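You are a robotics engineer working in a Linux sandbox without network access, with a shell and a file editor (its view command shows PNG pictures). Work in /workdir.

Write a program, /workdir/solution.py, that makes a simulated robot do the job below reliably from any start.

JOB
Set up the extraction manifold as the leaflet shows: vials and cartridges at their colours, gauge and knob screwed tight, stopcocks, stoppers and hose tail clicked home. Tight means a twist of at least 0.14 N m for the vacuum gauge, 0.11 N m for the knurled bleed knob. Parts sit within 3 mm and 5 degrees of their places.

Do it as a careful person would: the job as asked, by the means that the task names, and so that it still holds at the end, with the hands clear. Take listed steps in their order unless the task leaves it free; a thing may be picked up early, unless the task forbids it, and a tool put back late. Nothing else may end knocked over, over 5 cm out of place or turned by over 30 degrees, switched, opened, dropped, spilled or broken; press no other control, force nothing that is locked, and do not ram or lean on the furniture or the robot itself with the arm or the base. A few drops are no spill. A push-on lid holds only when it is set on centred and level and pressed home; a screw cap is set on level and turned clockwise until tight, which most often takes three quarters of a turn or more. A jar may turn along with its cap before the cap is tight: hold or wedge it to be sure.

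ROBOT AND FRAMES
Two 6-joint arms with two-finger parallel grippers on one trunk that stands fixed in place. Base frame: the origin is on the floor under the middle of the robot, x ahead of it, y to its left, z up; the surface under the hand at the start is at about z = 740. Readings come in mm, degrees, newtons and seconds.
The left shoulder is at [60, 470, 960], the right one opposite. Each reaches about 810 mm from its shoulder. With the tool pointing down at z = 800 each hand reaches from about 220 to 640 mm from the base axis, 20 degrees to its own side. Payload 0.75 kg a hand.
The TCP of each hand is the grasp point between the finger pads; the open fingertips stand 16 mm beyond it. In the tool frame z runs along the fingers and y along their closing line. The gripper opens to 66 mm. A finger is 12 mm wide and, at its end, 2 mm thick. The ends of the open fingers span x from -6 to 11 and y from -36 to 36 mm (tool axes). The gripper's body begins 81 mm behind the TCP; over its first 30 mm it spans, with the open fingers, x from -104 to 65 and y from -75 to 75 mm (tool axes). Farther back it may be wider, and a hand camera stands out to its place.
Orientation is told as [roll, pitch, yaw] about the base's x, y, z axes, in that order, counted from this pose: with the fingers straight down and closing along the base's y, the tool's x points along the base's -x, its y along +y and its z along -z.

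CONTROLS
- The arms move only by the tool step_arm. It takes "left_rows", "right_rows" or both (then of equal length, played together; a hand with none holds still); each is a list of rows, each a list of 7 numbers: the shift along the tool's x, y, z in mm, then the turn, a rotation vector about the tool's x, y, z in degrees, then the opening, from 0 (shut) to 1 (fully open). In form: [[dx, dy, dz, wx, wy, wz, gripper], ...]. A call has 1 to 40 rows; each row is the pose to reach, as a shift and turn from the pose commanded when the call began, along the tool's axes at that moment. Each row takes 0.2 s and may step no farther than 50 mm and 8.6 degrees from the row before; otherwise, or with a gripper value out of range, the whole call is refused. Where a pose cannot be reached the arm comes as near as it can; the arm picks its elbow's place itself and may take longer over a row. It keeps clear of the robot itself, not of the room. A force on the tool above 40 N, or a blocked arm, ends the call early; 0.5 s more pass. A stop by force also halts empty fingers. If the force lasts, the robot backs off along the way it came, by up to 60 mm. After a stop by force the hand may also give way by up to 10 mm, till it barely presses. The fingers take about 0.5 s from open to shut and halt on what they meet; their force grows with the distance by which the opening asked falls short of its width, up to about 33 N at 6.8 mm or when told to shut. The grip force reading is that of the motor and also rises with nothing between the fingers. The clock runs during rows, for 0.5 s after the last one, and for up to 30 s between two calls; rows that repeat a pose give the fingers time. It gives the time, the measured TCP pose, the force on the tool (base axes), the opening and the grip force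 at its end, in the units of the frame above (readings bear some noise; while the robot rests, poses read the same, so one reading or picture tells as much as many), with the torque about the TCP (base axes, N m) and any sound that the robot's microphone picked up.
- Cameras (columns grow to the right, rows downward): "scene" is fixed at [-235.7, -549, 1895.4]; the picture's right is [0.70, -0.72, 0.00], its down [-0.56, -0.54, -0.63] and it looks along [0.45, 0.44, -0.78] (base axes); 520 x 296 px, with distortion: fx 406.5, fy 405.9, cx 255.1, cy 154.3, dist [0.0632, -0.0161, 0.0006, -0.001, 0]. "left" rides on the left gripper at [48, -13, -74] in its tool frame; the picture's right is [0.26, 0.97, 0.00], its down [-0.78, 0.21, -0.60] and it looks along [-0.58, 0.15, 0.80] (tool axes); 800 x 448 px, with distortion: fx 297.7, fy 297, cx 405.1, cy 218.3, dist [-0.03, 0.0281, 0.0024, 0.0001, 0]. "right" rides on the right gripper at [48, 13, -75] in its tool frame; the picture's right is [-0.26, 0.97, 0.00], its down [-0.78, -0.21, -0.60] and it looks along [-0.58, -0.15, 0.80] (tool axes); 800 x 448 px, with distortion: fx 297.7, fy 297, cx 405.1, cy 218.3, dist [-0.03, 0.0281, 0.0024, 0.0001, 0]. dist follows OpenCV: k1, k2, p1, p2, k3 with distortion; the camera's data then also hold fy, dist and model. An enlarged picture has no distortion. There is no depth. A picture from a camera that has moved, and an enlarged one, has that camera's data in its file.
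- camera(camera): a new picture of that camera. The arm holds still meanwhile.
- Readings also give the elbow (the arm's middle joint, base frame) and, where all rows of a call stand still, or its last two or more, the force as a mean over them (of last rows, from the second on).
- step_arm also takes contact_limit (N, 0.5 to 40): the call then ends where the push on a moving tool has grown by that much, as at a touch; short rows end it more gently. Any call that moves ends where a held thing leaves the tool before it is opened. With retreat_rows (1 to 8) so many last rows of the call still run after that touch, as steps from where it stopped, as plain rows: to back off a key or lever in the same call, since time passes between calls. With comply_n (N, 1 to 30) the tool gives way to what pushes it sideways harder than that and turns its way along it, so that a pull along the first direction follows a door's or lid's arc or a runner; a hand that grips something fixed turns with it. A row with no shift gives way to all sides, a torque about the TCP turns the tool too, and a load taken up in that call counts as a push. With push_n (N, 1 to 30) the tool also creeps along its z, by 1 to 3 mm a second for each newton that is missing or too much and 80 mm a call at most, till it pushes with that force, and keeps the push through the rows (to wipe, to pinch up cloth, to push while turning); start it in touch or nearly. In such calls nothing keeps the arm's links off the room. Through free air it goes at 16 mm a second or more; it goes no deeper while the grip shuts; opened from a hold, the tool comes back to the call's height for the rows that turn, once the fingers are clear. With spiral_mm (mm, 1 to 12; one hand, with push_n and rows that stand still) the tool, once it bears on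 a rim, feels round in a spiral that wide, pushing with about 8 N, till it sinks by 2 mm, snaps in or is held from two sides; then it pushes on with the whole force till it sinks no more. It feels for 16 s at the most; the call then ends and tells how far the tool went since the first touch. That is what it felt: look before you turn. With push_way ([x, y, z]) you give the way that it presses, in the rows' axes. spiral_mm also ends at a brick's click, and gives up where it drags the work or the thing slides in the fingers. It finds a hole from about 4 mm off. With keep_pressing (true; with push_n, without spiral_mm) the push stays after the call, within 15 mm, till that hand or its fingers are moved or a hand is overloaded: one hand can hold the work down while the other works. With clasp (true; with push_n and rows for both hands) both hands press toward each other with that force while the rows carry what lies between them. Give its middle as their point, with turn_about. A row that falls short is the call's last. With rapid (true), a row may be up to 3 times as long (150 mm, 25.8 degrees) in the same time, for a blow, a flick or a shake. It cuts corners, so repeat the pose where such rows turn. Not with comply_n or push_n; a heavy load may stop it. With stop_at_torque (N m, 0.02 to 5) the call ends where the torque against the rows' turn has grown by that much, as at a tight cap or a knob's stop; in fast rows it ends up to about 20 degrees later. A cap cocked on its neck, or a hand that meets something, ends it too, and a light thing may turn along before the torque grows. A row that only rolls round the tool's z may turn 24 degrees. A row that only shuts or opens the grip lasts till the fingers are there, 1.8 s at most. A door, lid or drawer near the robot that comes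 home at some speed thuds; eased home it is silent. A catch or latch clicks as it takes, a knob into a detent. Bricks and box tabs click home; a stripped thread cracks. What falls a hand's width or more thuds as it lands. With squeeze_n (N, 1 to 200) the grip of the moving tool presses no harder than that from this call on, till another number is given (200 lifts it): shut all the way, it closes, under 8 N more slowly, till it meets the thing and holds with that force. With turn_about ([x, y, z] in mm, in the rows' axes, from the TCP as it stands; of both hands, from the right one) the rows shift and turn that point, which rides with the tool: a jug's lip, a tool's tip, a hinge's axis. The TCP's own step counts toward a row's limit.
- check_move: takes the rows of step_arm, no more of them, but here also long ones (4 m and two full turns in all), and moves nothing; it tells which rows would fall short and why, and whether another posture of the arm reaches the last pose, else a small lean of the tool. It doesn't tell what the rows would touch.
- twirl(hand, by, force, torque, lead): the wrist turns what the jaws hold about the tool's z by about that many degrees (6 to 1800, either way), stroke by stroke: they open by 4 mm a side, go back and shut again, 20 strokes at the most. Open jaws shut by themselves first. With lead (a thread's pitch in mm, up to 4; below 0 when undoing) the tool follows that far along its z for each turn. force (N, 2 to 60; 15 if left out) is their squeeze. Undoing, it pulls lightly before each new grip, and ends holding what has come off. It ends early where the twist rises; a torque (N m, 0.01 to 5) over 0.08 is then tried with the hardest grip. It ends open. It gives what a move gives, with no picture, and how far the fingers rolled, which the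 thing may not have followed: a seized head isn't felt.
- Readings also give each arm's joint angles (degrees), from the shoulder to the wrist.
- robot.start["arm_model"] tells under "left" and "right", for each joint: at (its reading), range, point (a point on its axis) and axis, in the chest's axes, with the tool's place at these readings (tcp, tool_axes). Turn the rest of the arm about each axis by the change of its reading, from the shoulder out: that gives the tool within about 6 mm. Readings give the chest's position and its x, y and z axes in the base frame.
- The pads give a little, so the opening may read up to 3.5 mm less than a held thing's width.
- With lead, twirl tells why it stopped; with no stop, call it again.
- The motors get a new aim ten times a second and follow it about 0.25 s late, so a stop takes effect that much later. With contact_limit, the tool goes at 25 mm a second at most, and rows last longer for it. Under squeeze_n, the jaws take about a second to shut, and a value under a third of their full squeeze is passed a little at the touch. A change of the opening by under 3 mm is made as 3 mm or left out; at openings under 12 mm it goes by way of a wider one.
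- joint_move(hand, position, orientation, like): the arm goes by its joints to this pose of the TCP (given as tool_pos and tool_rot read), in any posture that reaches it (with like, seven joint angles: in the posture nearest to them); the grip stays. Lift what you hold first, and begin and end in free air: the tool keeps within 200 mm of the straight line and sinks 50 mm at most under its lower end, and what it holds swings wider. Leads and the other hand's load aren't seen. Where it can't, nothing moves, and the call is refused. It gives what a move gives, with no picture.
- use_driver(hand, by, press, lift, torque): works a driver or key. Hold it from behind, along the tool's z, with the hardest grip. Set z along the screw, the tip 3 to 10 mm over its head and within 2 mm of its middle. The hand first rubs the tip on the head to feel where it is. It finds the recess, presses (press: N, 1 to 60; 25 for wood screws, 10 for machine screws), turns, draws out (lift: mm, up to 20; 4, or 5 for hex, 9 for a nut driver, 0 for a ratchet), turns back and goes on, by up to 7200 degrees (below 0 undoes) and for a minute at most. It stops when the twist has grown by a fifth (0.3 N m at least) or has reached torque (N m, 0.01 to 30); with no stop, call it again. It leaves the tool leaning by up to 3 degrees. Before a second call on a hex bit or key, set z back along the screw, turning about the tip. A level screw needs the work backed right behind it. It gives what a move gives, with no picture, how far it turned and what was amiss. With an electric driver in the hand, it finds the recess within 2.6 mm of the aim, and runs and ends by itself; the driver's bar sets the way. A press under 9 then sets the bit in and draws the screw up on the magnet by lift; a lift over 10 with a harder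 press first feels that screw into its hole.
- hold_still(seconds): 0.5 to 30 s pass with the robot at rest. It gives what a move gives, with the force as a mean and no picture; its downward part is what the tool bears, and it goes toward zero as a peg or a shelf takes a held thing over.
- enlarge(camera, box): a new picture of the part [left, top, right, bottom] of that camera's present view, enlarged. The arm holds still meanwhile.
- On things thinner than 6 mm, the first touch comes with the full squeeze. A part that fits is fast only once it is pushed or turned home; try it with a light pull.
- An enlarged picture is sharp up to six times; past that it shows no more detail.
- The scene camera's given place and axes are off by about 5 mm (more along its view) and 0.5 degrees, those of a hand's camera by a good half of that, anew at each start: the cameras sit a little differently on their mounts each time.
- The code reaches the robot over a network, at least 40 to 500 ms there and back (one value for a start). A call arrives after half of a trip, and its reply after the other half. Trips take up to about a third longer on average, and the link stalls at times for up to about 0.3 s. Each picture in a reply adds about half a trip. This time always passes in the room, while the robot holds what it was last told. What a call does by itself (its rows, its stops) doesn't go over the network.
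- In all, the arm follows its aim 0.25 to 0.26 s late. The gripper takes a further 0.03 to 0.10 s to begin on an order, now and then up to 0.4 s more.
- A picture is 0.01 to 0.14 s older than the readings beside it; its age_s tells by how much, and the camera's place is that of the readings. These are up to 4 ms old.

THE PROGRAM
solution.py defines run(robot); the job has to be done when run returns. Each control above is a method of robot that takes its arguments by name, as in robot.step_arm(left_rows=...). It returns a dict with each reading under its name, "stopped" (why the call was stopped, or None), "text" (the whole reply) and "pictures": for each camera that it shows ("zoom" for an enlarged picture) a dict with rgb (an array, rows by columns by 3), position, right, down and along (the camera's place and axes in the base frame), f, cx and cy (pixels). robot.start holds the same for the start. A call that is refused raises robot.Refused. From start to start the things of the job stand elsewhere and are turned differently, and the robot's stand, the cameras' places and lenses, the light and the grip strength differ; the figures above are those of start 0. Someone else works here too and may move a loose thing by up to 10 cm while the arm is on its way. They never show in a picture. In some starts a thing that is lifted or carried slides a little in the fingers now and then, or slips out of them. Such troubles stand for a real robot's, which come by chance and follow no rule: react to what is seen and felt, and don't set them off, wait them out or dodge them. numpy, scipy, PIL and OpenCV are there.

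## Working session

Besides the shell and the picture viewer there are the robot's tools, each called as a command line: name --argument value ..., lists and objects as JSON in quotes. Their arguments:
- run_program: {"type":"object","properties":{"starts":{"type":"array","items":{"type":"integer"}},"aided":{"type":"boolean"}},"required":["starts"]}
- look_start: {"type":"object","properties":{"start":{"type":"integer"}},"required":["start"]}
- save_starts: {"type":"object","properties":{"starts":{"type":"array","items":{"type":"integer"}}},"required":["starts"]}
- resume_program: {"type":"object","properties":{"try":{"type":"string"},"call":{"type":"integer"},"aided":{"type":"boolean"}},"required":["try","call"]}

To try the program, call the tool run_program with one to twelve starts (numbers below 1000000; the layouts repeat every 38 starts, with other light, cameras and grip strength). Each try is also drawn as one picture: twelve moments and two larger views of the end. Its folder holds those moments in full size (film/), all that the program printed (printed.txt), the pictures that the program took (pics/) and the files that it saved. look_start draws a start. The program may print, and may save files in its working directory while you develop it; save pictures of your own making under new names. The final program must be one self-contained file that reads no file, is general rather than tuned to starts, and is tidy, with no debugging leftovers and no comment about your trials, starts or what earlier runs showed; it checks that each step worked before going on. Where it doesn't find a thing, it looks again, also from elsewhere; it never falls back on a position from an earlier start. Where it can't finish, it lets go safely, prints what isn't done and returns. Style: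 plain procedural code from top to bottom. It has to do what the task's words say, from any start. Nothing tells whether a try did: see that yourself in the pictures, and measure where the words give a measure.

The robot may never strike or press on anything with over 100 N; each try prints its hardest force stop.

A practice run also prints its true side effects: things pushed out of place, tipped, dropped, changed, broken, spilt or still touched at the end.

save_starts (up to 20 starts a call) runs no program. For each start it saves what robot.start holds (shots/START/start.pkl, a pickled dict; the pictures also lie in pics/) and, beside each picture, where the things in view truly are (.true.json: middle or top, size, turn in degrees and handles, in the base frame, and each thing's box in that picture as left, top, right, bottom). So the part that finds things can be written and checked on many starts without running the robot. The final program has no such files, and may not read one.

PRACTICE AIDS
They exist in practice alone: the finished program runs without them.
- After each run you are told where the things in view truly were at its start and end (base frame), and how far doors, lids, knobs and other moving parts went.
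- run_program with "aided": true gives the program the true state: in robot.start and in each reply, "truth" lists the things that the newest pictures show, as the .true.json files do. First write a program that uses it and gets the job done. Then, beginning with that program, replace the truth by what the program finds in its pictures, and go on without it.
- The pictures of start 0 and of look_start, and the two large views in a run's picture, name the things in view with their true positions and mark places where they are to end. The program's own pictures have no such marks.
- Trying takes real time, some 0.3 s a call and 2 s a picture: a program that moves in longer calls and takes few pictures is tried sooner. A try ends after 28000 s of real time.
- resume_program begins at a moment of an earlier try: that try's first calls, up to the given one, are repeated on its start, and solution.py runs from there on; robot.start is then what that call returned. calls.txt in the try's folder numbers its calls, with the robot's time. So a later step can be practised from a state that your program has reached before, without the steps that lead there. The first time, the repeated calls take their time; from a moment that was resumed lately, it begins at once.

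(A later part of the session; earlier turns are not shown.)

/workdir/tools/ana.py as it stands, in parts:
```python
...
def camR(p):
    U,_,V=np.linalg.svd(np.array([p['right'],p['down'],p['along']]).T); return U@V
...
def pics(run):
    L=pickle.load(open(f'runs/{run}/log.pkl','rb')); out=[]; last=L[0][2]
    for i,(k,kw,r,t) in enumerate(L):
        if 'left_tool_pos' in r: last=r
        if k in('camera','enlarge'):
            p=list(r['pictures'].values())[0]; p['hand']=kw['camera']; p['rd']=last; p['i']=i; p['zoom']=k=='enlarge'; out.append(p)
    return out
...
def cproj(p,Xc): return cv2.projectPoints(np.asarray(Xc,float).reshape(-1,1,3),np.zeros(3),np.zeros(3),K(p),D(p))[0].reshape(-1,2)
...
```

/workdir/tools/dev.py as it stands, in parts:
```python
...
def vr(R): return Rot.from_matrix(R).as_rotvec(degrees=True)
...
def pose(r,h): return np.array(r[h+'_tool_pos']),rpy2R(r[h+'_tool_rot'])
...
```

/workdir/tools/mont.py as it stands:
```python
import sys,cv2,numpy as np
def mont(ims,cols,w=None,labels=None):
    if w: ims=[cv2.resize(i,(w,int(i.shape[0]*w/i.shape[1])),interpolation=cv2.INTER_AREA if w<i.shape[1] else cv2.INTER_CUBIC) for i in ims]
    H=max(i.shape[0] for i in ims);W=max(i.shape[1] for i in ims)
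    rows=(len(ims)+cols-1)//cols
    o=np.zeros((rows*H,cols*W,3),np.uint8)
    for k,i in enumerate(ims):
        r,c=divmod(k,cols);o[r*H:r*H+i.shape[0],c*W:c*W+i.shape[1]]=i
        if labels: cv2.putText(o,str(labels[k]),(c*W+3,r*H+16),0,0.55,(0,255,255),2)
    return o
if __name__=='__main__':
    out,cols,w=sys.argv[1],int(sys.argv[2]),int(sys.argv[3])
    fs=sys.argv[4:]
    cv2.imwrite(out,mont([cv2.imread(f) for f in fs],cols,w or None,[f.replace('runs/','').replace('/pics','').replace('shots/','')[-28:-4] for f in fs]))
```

View /workdir/v/m.png

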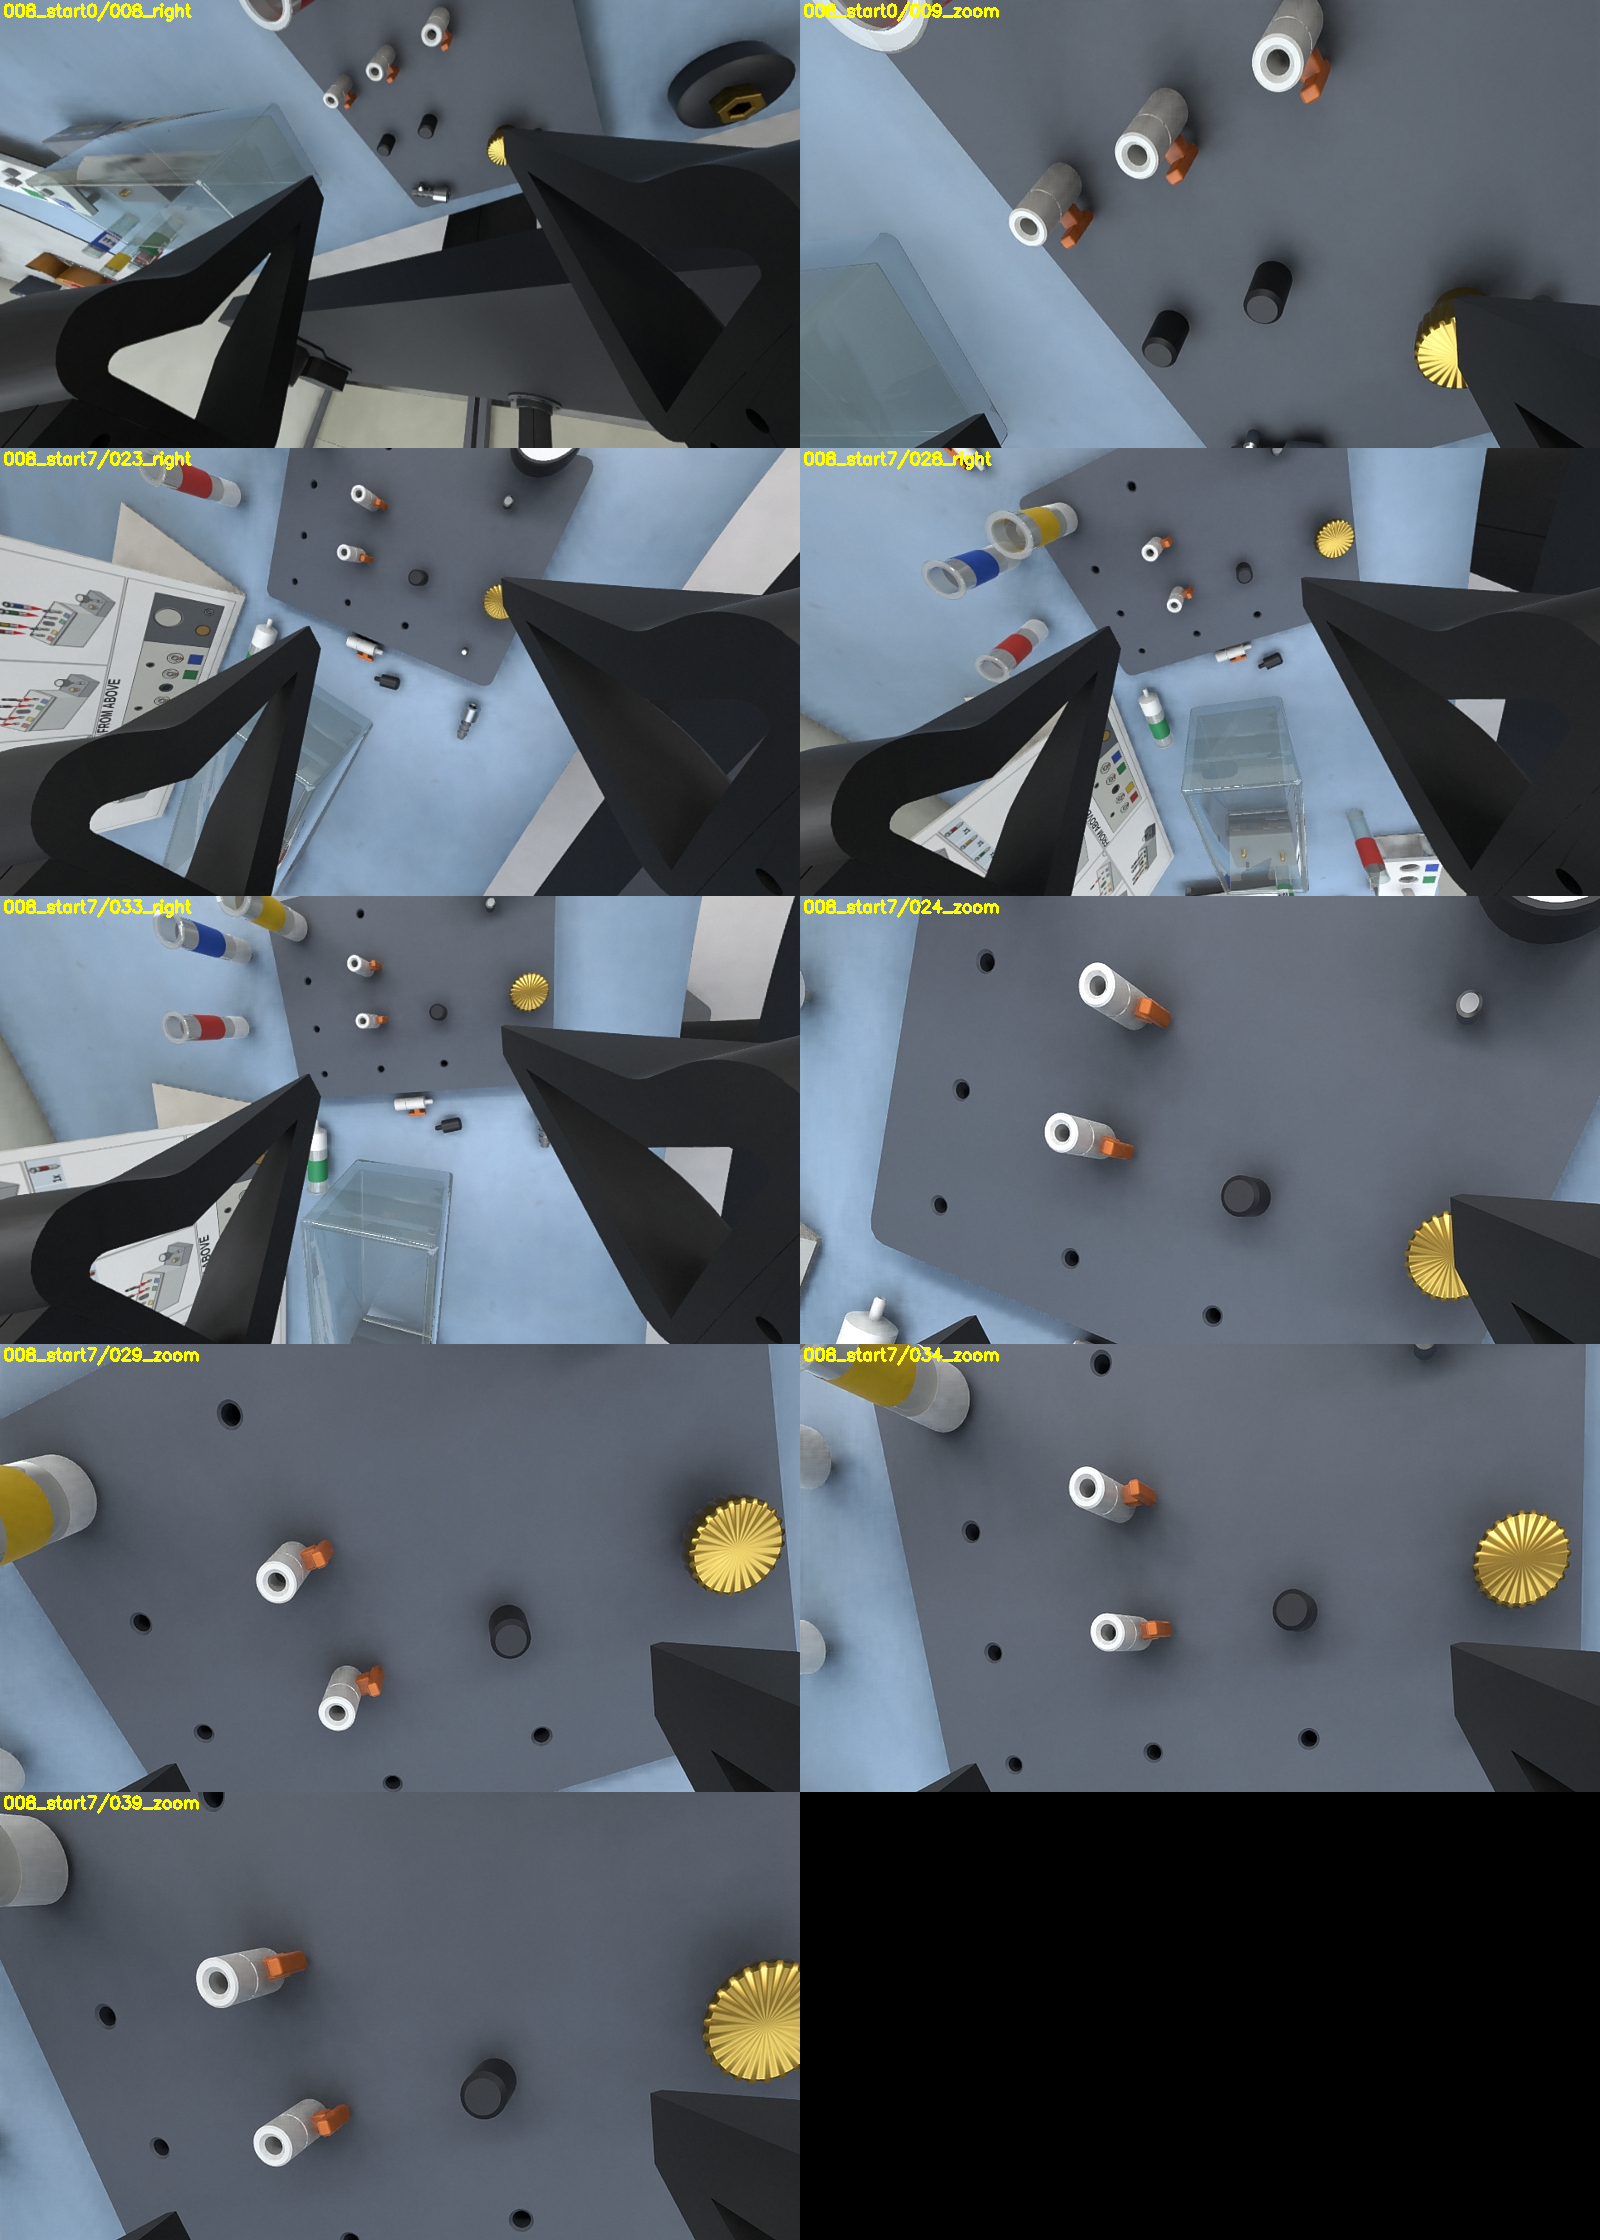

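```bash
cd /workdir && rm -f v/m.png; P=runs/005_start0/pics; python3 tools/mont.py v/m.png 3 600 $P/049_left.png $P/050_zoom.png $P/060_zoom.png $P/064_left.png $P/065_zoom.png $P/075_zoom.png $P/074_zoom.png $P/083_left.png $P/084_zoom.png $P/089_left.png $P/090_zoom.png $P/100_zoom.png $P/104_zoom.png 2>&1 | tail -1 ; ls v/m.png || python3 tools/mont.py v/m.png 3 600 $P/049_left.png $P/050_zoom.png $P/060_zoom.png $P/064_left.png $P/065_zoom.png $P/074_zoom.png $P/083_left.png $P/084_zoom.png $P/089_left.png $P/090_zoom.png $P/100_zoom.png $P/104_zoom.png
```

```text
AttributeError: 'NoneType' object has no attribute 'shape'ls: cannot access 'v/m.png': No such file or directory
```

View /workdir/v/m.png

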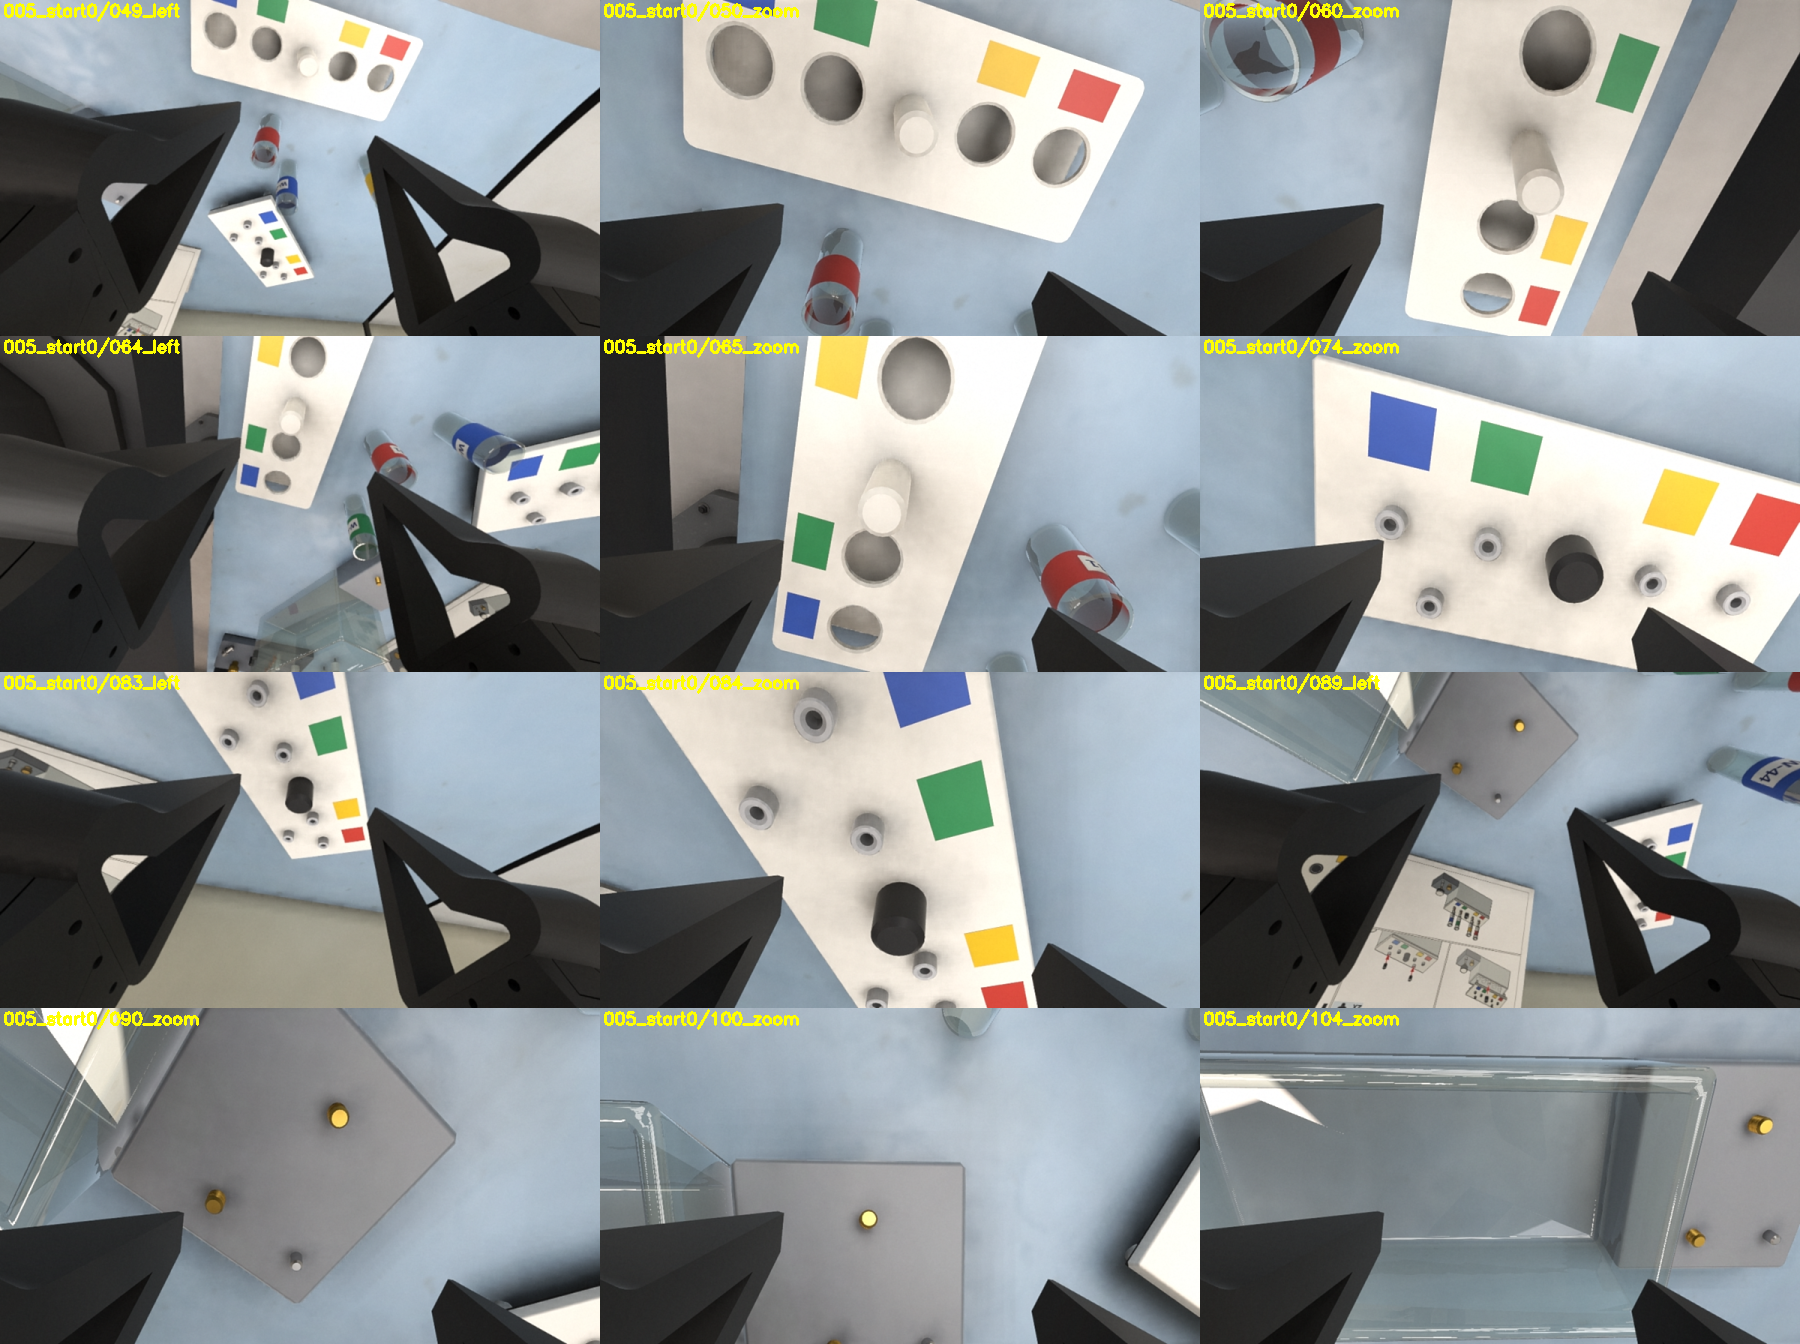

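```bash
cd /workdir && rm -f v/m.png; P=runs/008_start7/pics; python3 tools/mont.py v/m.png 2 800 $P/121_right.png $P/122_zoom.png $P/138_right.png $P/139_zoom.png $P/154_right.png $P/155_zoom.png $P/163_right.png $P/164_zoom.png  2>&1 | tail -1
```

```text
(no output)
```

View /workdir/v/m.png

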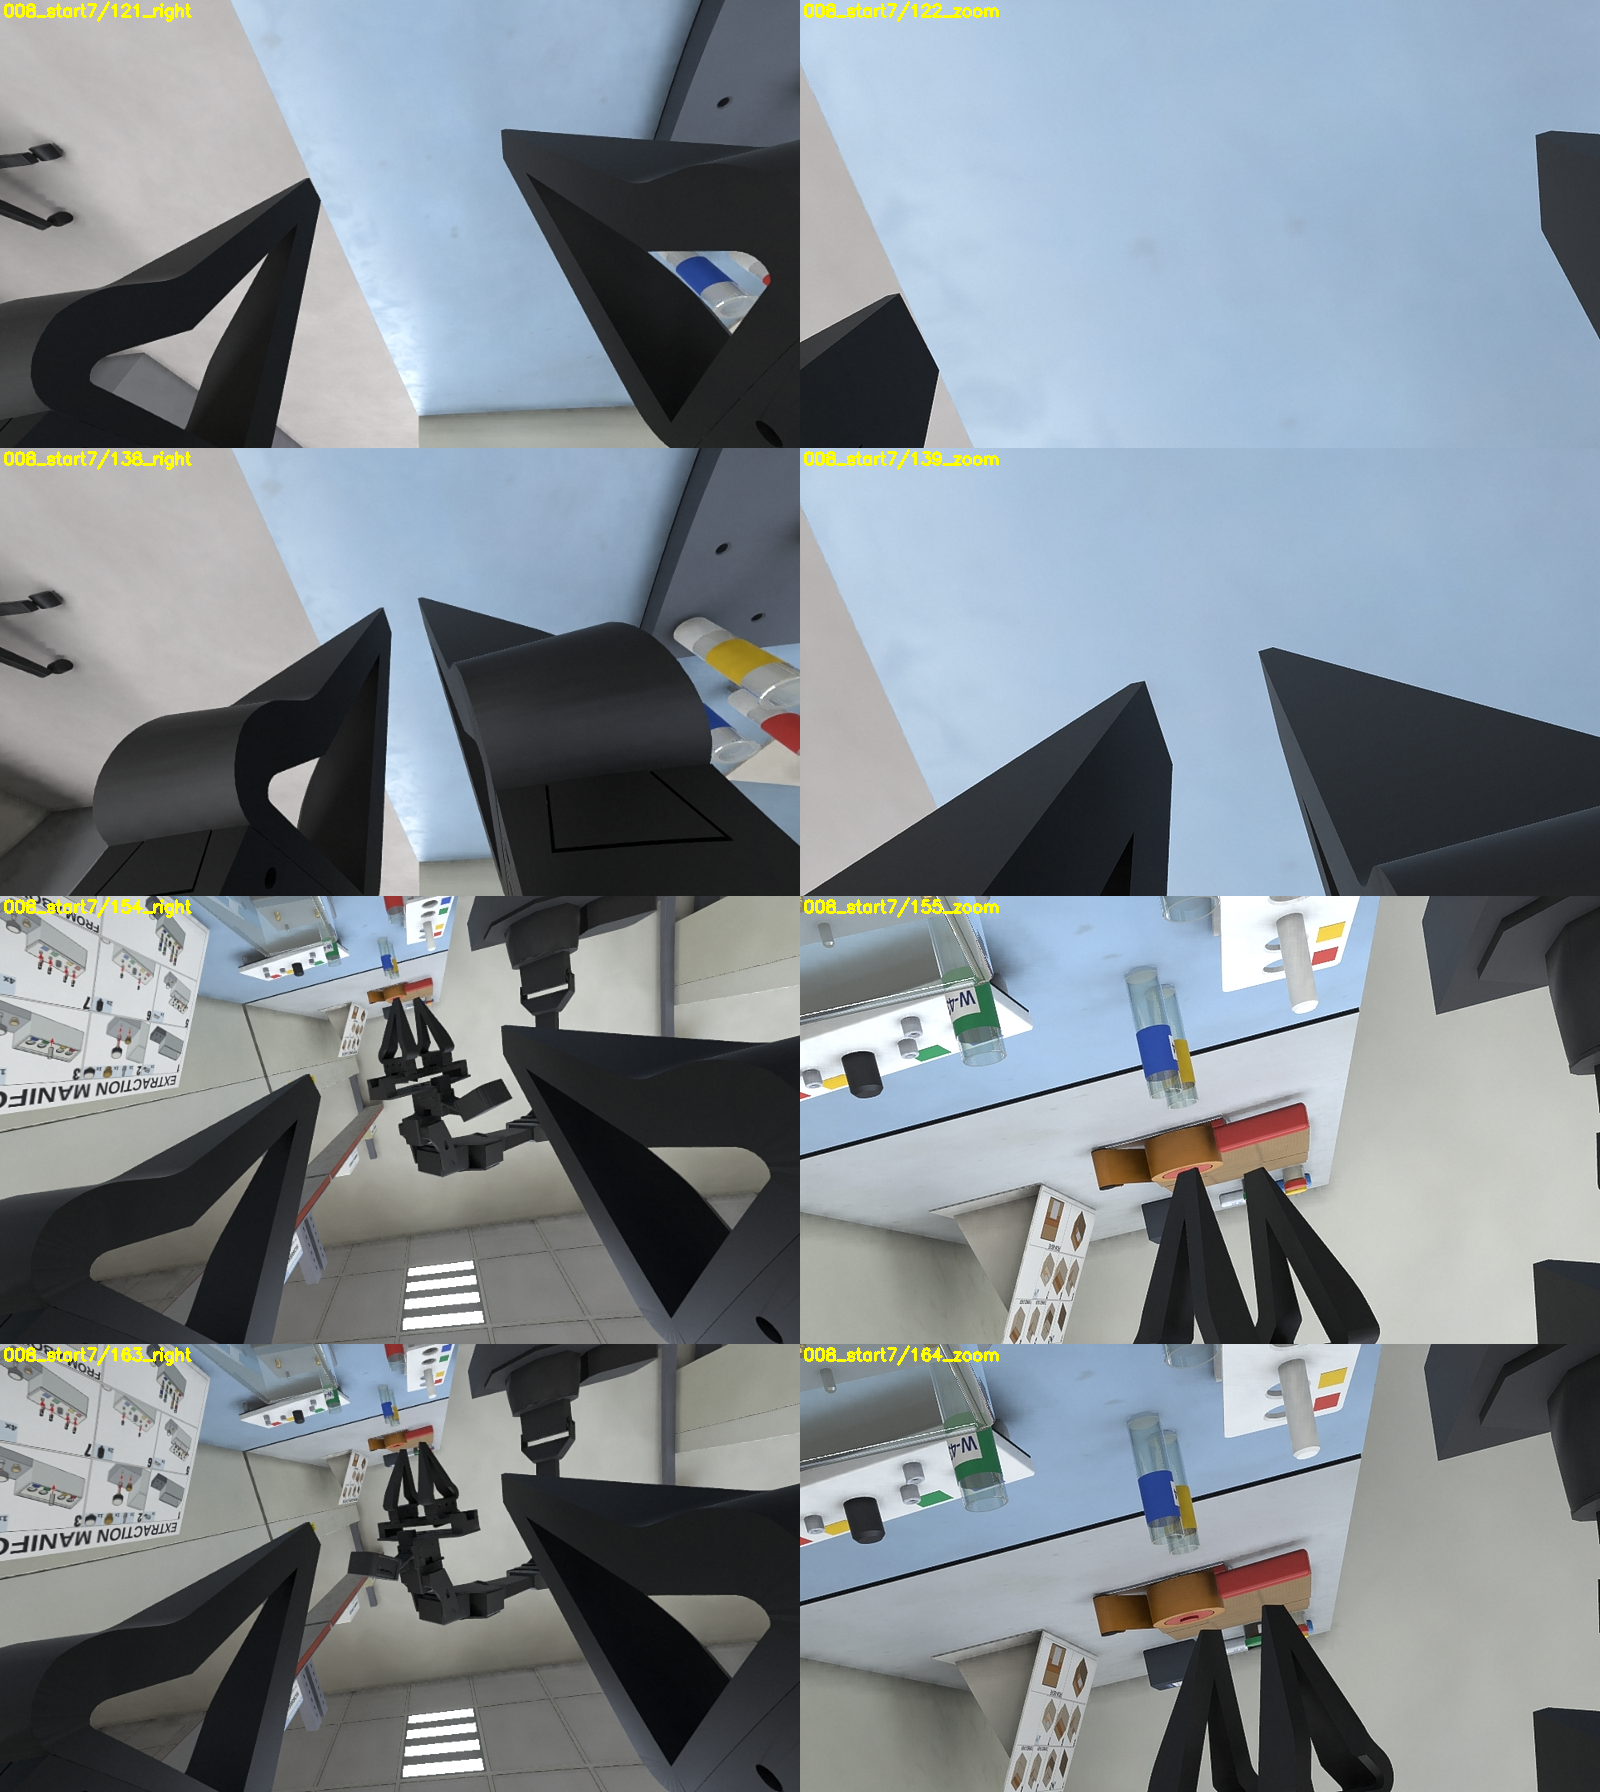

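```bash
cd /workdir && cat > /tmp/f1.py <<'E'
import sys; sys.path.insert(0,'tools')
from ana import *
P=[p for p in pics('008_start7') if p.get('name')=='fingers']
for p in P:
    if p['hand']!='right': continue
    g=p['rgb'].max(2); m=(g<95).astype(np.uint8)
    m=cv2.morphologyEx(m,cv2.MORPH_OPEN,np.ones((3,3),np.uint8))
    cs,_=cv2.findContours(m,cv2.RETR_EXTERNAL,cv2.CHAIN_APPROX_NONE)
    print(p['zoom'],p['rd']['right_width'],round(p['f']),round(p['cx'],1),round(p['cy'],1))
    for c in cs:
        if cv2.contourArea(c)>2000: print('   ',' '.join(f'{x},{y}' for x,y in cv2.approxPolyDP(c,1.6,True)[:,0]))
print({k:v for k,v in P[0].items() if k not in('rgb','rd','truth')})
E
python3 /tmp/f1.py
```

```text
False 65.9 298 405.1 218.3
    309,178 298,182 104,287 17,299 0,304 0,447 271,447 319,206 319,198
    700,0 688,35 682,43 682,51 674,66 673,78 667,86 664,104 660,109 660,116 652,132 651,139 502,130 503,158 635,406 646,423 669,447 799,447 799,139 769,147 670,140 692,77 724,1
True 65.9 982 417.1 428.9
    99,294 88,295 0,343 0,447 123,447 138,369
    749,131 736,135 742,230 799,336 799,135
False 44.0 298 405.1 218.3
    338,171 306,187 151,277 78,286 48,296 10,318 0,313 0,447 312,447 347,204 347,191
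    697,0 697,9 693,11 676,61 670,71 669,80 645,151 645,161 468,138 470,165 575,411 589,437 597,447 799,447 799,137 769,138 750,145 749,141 739,140 734,149 730,145 729,150 715,152 714,154 710,153 708,156 674,164 672,161 662,161 692,76 723,0
True 44.0 982 417.1 428.9
    197,271 183,272 0,377 0,447 217,447 231,348
    621,163 632,254 715,447 799,447 799,182 641,160
False 26.0 298 405.1 218.3
    363,166 360,165 194,267 126,276 99,286 76,302 63,315 48,336 9,316 0,315 0,447 348,447 351,433 371,201 371,186
    722,0 699,0 673,69 671,80 667,84 664,102 661,105 659,117 650,137 651,143 646,150 642,169 602,179 560,168 440,145 446,176 527,409 543,447 799,447 799,225 767,190 730,167 711,161 680,159 660,163 689,81
True 26.0 982 417.1 428.9
    279,251 274,250 263,253 1,413 0,447 299,447 309,329
    529,186 545,273 607,447 799,447 798,234 553,184 538,183
False 12.0 298 405.1 218.3
    383,161 380,160 229,259 167,267 138,279 117,297 104,316 98,328 92,354 87,354 73,346 64,344 10,316 0,314 0,447 56,447 62,444 61,439 78,421 81,422 88,406 93,406 94,403 98,404 99,401 103,405 69,447 378,447 390,182
    722,0 697,1 688,29 682,38 680,51 671,69 663,93 664,98 659,107 659,114 648,139 643,164 636,178 620,174 608,174 555,188 523,177 419,150 426,170 426,181 432,191 432,201 505,447 799,447 799,398 709,315 711,288 704,258 690,231 670,204 682,203 689,205 672,187 675,180 689,170 702,168 730,182 729,174 732,173 736,163 730,163 729,159 737,159 736,153 727,155 724,153 720,155 711,154 710,157 702,157 690,163 668,167 667,169 666,166 663,166 662,169 659,168 680,104
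True 12.0 982 417.1 428.9
    344,234 333,235 6,447 366,447 371,314
    459,203 478,250 475,251 477,277 482,287 485,299 484,305 488,309 488,318 493,327 492,332 496,337 496,346 498,350 501,349 503,352 500,359 512,400 517,408 516,413 524,440 527,442 528,439 531,447 799,447 799,289 476,200
False 0.0 298 405.1 218.3
    0,447 58,447 61,445 61,441 65,441 72,430 76,431 81,427 79,424 84,423 83,417 89,418 87,412 94,405 94,402 99,406 98,400 104,400 102,394 106,394 107,390 104,391 103,386 106,385 105,373 109,372 107,369 109,365 117,360 140,356 142,352 94,357 38,329 29,327 9,315 0,313
    122,446 409,447 410,309 412,308 427,356 431,447 708,447 622,325 619,289 608,255 592,223 570,197 551,187 510,197 403,155 397,156 265,250 201,260 183,269 166,285 149,317 145,342 145,357 148,368 160,389
    721,0 696,0 688,27 682,36 681,46 674,58 674,66 667,79 659,103 659,110 648,137 646,153 642,158 632,192 633,201 644,209 650,210 651,208 654,211 662,208 663,205 673,203 690,206 672,189 676,178 688,170 703,168 727,182 733,180 732,176 736,172 737,164 733,163 737,162 739,156 735,148 731,148 731,152 727,150 722,153 721,151 712,152 688,163 678,162 674,165 666,163 662,168 658,168 693,68
True 0.0 982 417.1 428.9
    72,446 799,447 799,348 761,358 762,354 714,332 416,222 412,217 401,217 390,220 389,226
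{'position': array([399.8, 684.9, 971.2]), 'right': array([-0.26,  0.97, -0.01]), 'down': array([0.78, 0.21, 0.58]), 'along': array([ 0.57,  0.15, -0.81]), 'f': 297.7, 'cx': 405.1, 'cy': 218.3, 'fy': 297.0, 'dist': array([-0.03,  0.03,  0.  ,  0.  ,  0.  ]), 'model': 'radial', 'age_s': 0.045, 'name': 'fingers', 'hand': 'left', 'i': 98, 'zoom': False}
```

```bash
cd /workdir && cat > /tmp/f2.py <<'E'
import sys; sys.path.insert(0,'tools')
from ana import *
from dev import *
P=[p for p in pics('008_start7') if p.get('name')=='fingers' and p['hand']=='right']
Z=[p for p in P if p['zoom']]; N=[p for p in P if not p['zoom']]
p=N[0]; t,R=pose(p['rd'],'right'); Rm=R.T@camR(p); tm=R.T@(p['position']-t); print(tm,vr(Rm),p['right'].tolist())
W=[65.9,44,26,12,0]
def tri(obs,V):
    def f(X):
        o=[]
        for s,k,uv in obs:
            Y=np.array([X[0],s*(W[k]/2+X[1]),X[2]]); o+=list(cproj(V[k],(Y-tm)@Rm)[0]-uv)
        return np.array(o)
    r=least_squares(f,[0,0,0.]); return r.x,np.abs(r.fun).max()
for s,L in ((-1,[[(99,294),(197,271),(279,251),(344,234)],[(88,295),(183,272),(263,253),(333,235)],[(138,369),(231,348),(309,329),(371,314)]]),(1,[[(736,135),(621,163),(529,186),(459,203)],[(749,131),(641,160),(538,183),(476,200)],[(742,230),(632,254),(545,273)]])):
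    for l in L: print(s,tri([(s,k,u) for k,u in enumerate(l)],Z))
print('waist outer',tri([(-1,k,u) for k,u in enumerate([(104,287),(151,277),(194,267),(229,259),(265,250)])],N))
print('base inner -x',tri([(1,0,(669,447)),(1,1,(597,447)),(1,2,(543,447))],N))
for w,k,s,uvs in ((12,3,1,[(620,174),(670,204),(704,258),(709,315),(455,212),(490,340),(480,300)]),(12,3,-1,[(167,267),(117,297),(92,354),(238,310),(270,252),(320,250),(260,400)])):
    pass
im=np.hstack([N[1]['rgb'],N[3]['rgb']])[...,::-1]
im=np.clip((im/255.)**.5*255*1.3,0,255).astype(np.uint8)[100:]
cv2.imwrite('v/m.png',im)
E
rm -f v/m.png; python3 /tmp/f2.py
```

```text
[ 47.11  12.72 -74.48] [-25.7  -33.45 100.83] [0.255, 0.9669, -0.0113]
-1 (array([ 7.02, -0.43, 16.7 ]), np.float64(0.7463837121664483))
-1 (array([ 7.18,  0.95, 16.81]), np.float64(2.5340591512202764))
-1 (array([-2.65, -0.41, 16.77]), np.float64(0.6382188406057026))
1 (array([ 7.25,  0.42, 16.75]), np.float64(0.39508813627480777))
1 (array([ 7.04,  1.88, 17.15]), np.float64(5.64215964910295))
1 (array([-2.5 ,  0.2 , 16.41]), np.float64(1.4119865891033498))
waist outer (array([ 20.13,  19.35, -37.97]), np.float64(3.00356168484484))
base inner -x (array([-22.66,   6.93, -56.5 ]), np.float64(3.3693448685729663))
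```

```bash
cd /workdir && cat > /tmp/c1.py <<'E'
import sys; sys.path.insert(0,'tools')
from ana import *
def table(ims):
    x=np.concatenate([im[::6,::6].reshape(-1,3) for im in ims]).astype(float)+10
    b=np.log(x[:,2]/x[:,0]); g=np.log(x[:,1]/x[:,0]); m=(b>.2)&(b<.65)&(g>.35*b)&(x.mean(1)>110)
    return np.median(x[m],0)-10,m.mean(),np.percentile(np.log(x[m].mean(1)),[5,50,95]),np.percentile(b[m],[5,50,95])
for s in range(38):
    S=pickle.load(open(f'shots/{s}/start.pkl','rb'))
    print(s,*[np.round(table([S['pictures'][c]['rgb']])[0]).astype(int) for c in('left','right','scene')],S['pictures']['left']['f'],S['pictures']['right']['f'])
for r in ['007_start0','007_start3','007_start5','007_start7','007_start9','007_start11','008_start0','008_start7']:
    P=pics(r); print(r,table([p['rgb'] for p in P]), np.array([table([p['rgb']])[0][1] for p in P[:20:2]]))
E
python3 /tmp/c1.py 2>&1 | grep -v Warn
```

```text
  return _methods._mean(a, axis=axis, dtype=dtype,
  ret = um.true_divide(
0 [ 93 147 118] [125 147 166] [116 133 149] 297.7 297.7
1 [140 161 187] [136 155 170] [142 162 180] 297.7 297.7
Traceback (most recent call last):
  File "/tmp/c1.py", line 9, in <module>
    print(s,*[np.round(table([S['pictures'][c]['rgb']])[0]).astype(int) for c in('left','right','scene')],S['pictures']['left']['f'],S['pictures']['right']['f'])
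                       ~~~~~^^^^^^^^^^^^^^^^^^^^^^^^^^^
  File "/tmp/c1.py", line 6, in table
    return np.median(x[m],0)-10,m.mean(),np.percentile(np.log(x[m].mean(1)),[5,50,95]),np.percentile(b[m],[5,50,95])
                                         ~~~~~~~~~~~~~^^^^^^^^^^^^^^^^^^^^^^^^^^^^^^^^
IndexError: index -1 is out of bounds for axis 0 with size 0
```

```bash
cd /workdir && cat > /tmp/c1.py <<'E'
import sys; sys.path.insert(0,'tools')
from ana import *
def table(ims):
    x=np.concatenate([im[::6,::6].reshape(-1,3) for im in ims]).astype(float)+10
    b=np.log(x[:,2]/x[:,0]); g=np.log(x[:,1]/x[:,0]); m=(b>.17)&(b<.65)&(g>.35*b)&(g<.8*b)&(x.mean(1)>100)
    if m.sum()<20: return [np.zeros(3)]
    return np.median(x[m],0)-10,round(m.mean(),2),np.percentile(np.log(x[m].mean(1)),[5,50,95]),np.percentile(b[m],[5,50,95])
for s in range(0,38,2):
    S=pickle.load(open(f'shots/{s}/start.pkl','rb'))
    print(s,*[np.round(table([S['pictures'][c]['rgb']])[0]).astype(int) for c in('left','right','scene')],S['pictures']['left']['f'],S['pictures']['right']['f'])
for r in ['007_start0','007_start3','007_start5','007_start7','007_start9','007_start11','008_start0','008_start7']:
    P=pics(r); print(r,*table([p['rgb'] for p in P]), np.array([table([p['rgb']])[0][1] for p in P[:20:2]]))
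E
python3 /tmp/c1.py 2>&1 | grep -v Warn
```

```text
0 [160 178 193] [126 147 167] [115 132 148] 297.7 297.7
2 [132 155 169] [117 133 142] [0 0 0] 297.7 297.7
4 [123 141 156] [121 142 158] [126 144 157] 297.7 297.7
6 [130 151 168] [156 180 199] [136 154 169] 297.7 297.7
8 [165 187 207] [163 189 215] [151 179 204] 297.7 297.7
10 [132 150 165] [140 158 171] [133 150 167] 297.7 297.7
12 [126 144 161] [156 177 193] [142 160 174] 297.7 297.7
14 [118 131 146] [124 138 150] [0 0 0] 297.7 297.7
16 [133 150 162] [147 174 193] [126 146 162] 297.7 297.7
18 [114 128 137] [118 136 150] [122 139 150] 297.7 297.7
20 [122 139 149] [127 147 159] [130 152 167] 297.7 297.7
22 [138 157 174] [145 170 193] [128 152 168] 297.7 297.7
24 [0 0 0] [0 0 0] [0 0 0] 297.7 297.7
26 [152 169 184] [160 191 214] [148 166 178] 297.7 297.7
28 [131 146 165] [161 182 199] [165 190 210] 297.7 297.7
30 [0 0 0] [0 0 0] [0 0 0] 297.7 297.7
32 [131 146 159] [118 138 154] [134 151 162] 297.7 297.7
34 [139 158 172] [150 172 188] [123 145 161] 297.7 297.7
36 [141 164 183] [135 151 166] [128 145 161] 297.7 297.7
007_start0 [153. 170. 184.] 0.09 [4.89 5.19 5.38] [0.17 0.18 0.2 ] [153. 184. 166. 146. 168. 164. 163. 158. 148. 186.]
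007_start3 [145. 182. 213.] 0.31 [4.93 5.25 5.4 ] [0.3  0.36 0.39] [202. 179. 170. 180. 191. 170. 185. 158. 173. 198.]
007_start5 [116. 132. 141.] 0.01 [4.71 4.94 5.16] [0.17 0.17 0.2 ] [134.  140.5 125.  159.  158.5 134.    0.  152.  115.  121. ]
007_start7 [135. 159. 187.] 0.32 [4.83 5.14 5.29] [0.24 0.31 0.35] [170. 164. 168. 160. 154. 161. 158. 150. 146. 162.]
007_start9 [143. 158. 177.] 0.3 [4.85 5.13 5.35] [0.18 0.21 0.23] [174. 169. 150. 177. 161. 138. 143. 151. 139. 172.]
007_start11 [161. 180. 195.] 0.15 [4.88 5.24 5.38] [0.17 0.18 0.21] [198. 179. 163. 176. 183. 178. 172. 168. 157. 181.]
008_start0 [132. 153. 172.] 0.22 [4.74 5.09 5.27] [0.18 0.25 0.31] [145. 154. 141. 135. 144. 148. 164. 142. 151. 144.]
008_start7 [134. 158. 185.] 0.43 [4.66 5.13 5.37] [0.18 0.25 0.33] [151. 163. 149. 150. 155. 160. 148. 165. 153. 167.]
```

```bash
cd /workdir && rm -f v/m.png; python3 tools/mont.py v/m.png 3 520 $(for s in 24 30 14 3; do echo shots/$s/pics/000_scene.png shots/$s/pics/000_left.png shots/$s/pics/000_right.png; done)
```

```text
(no output)
```

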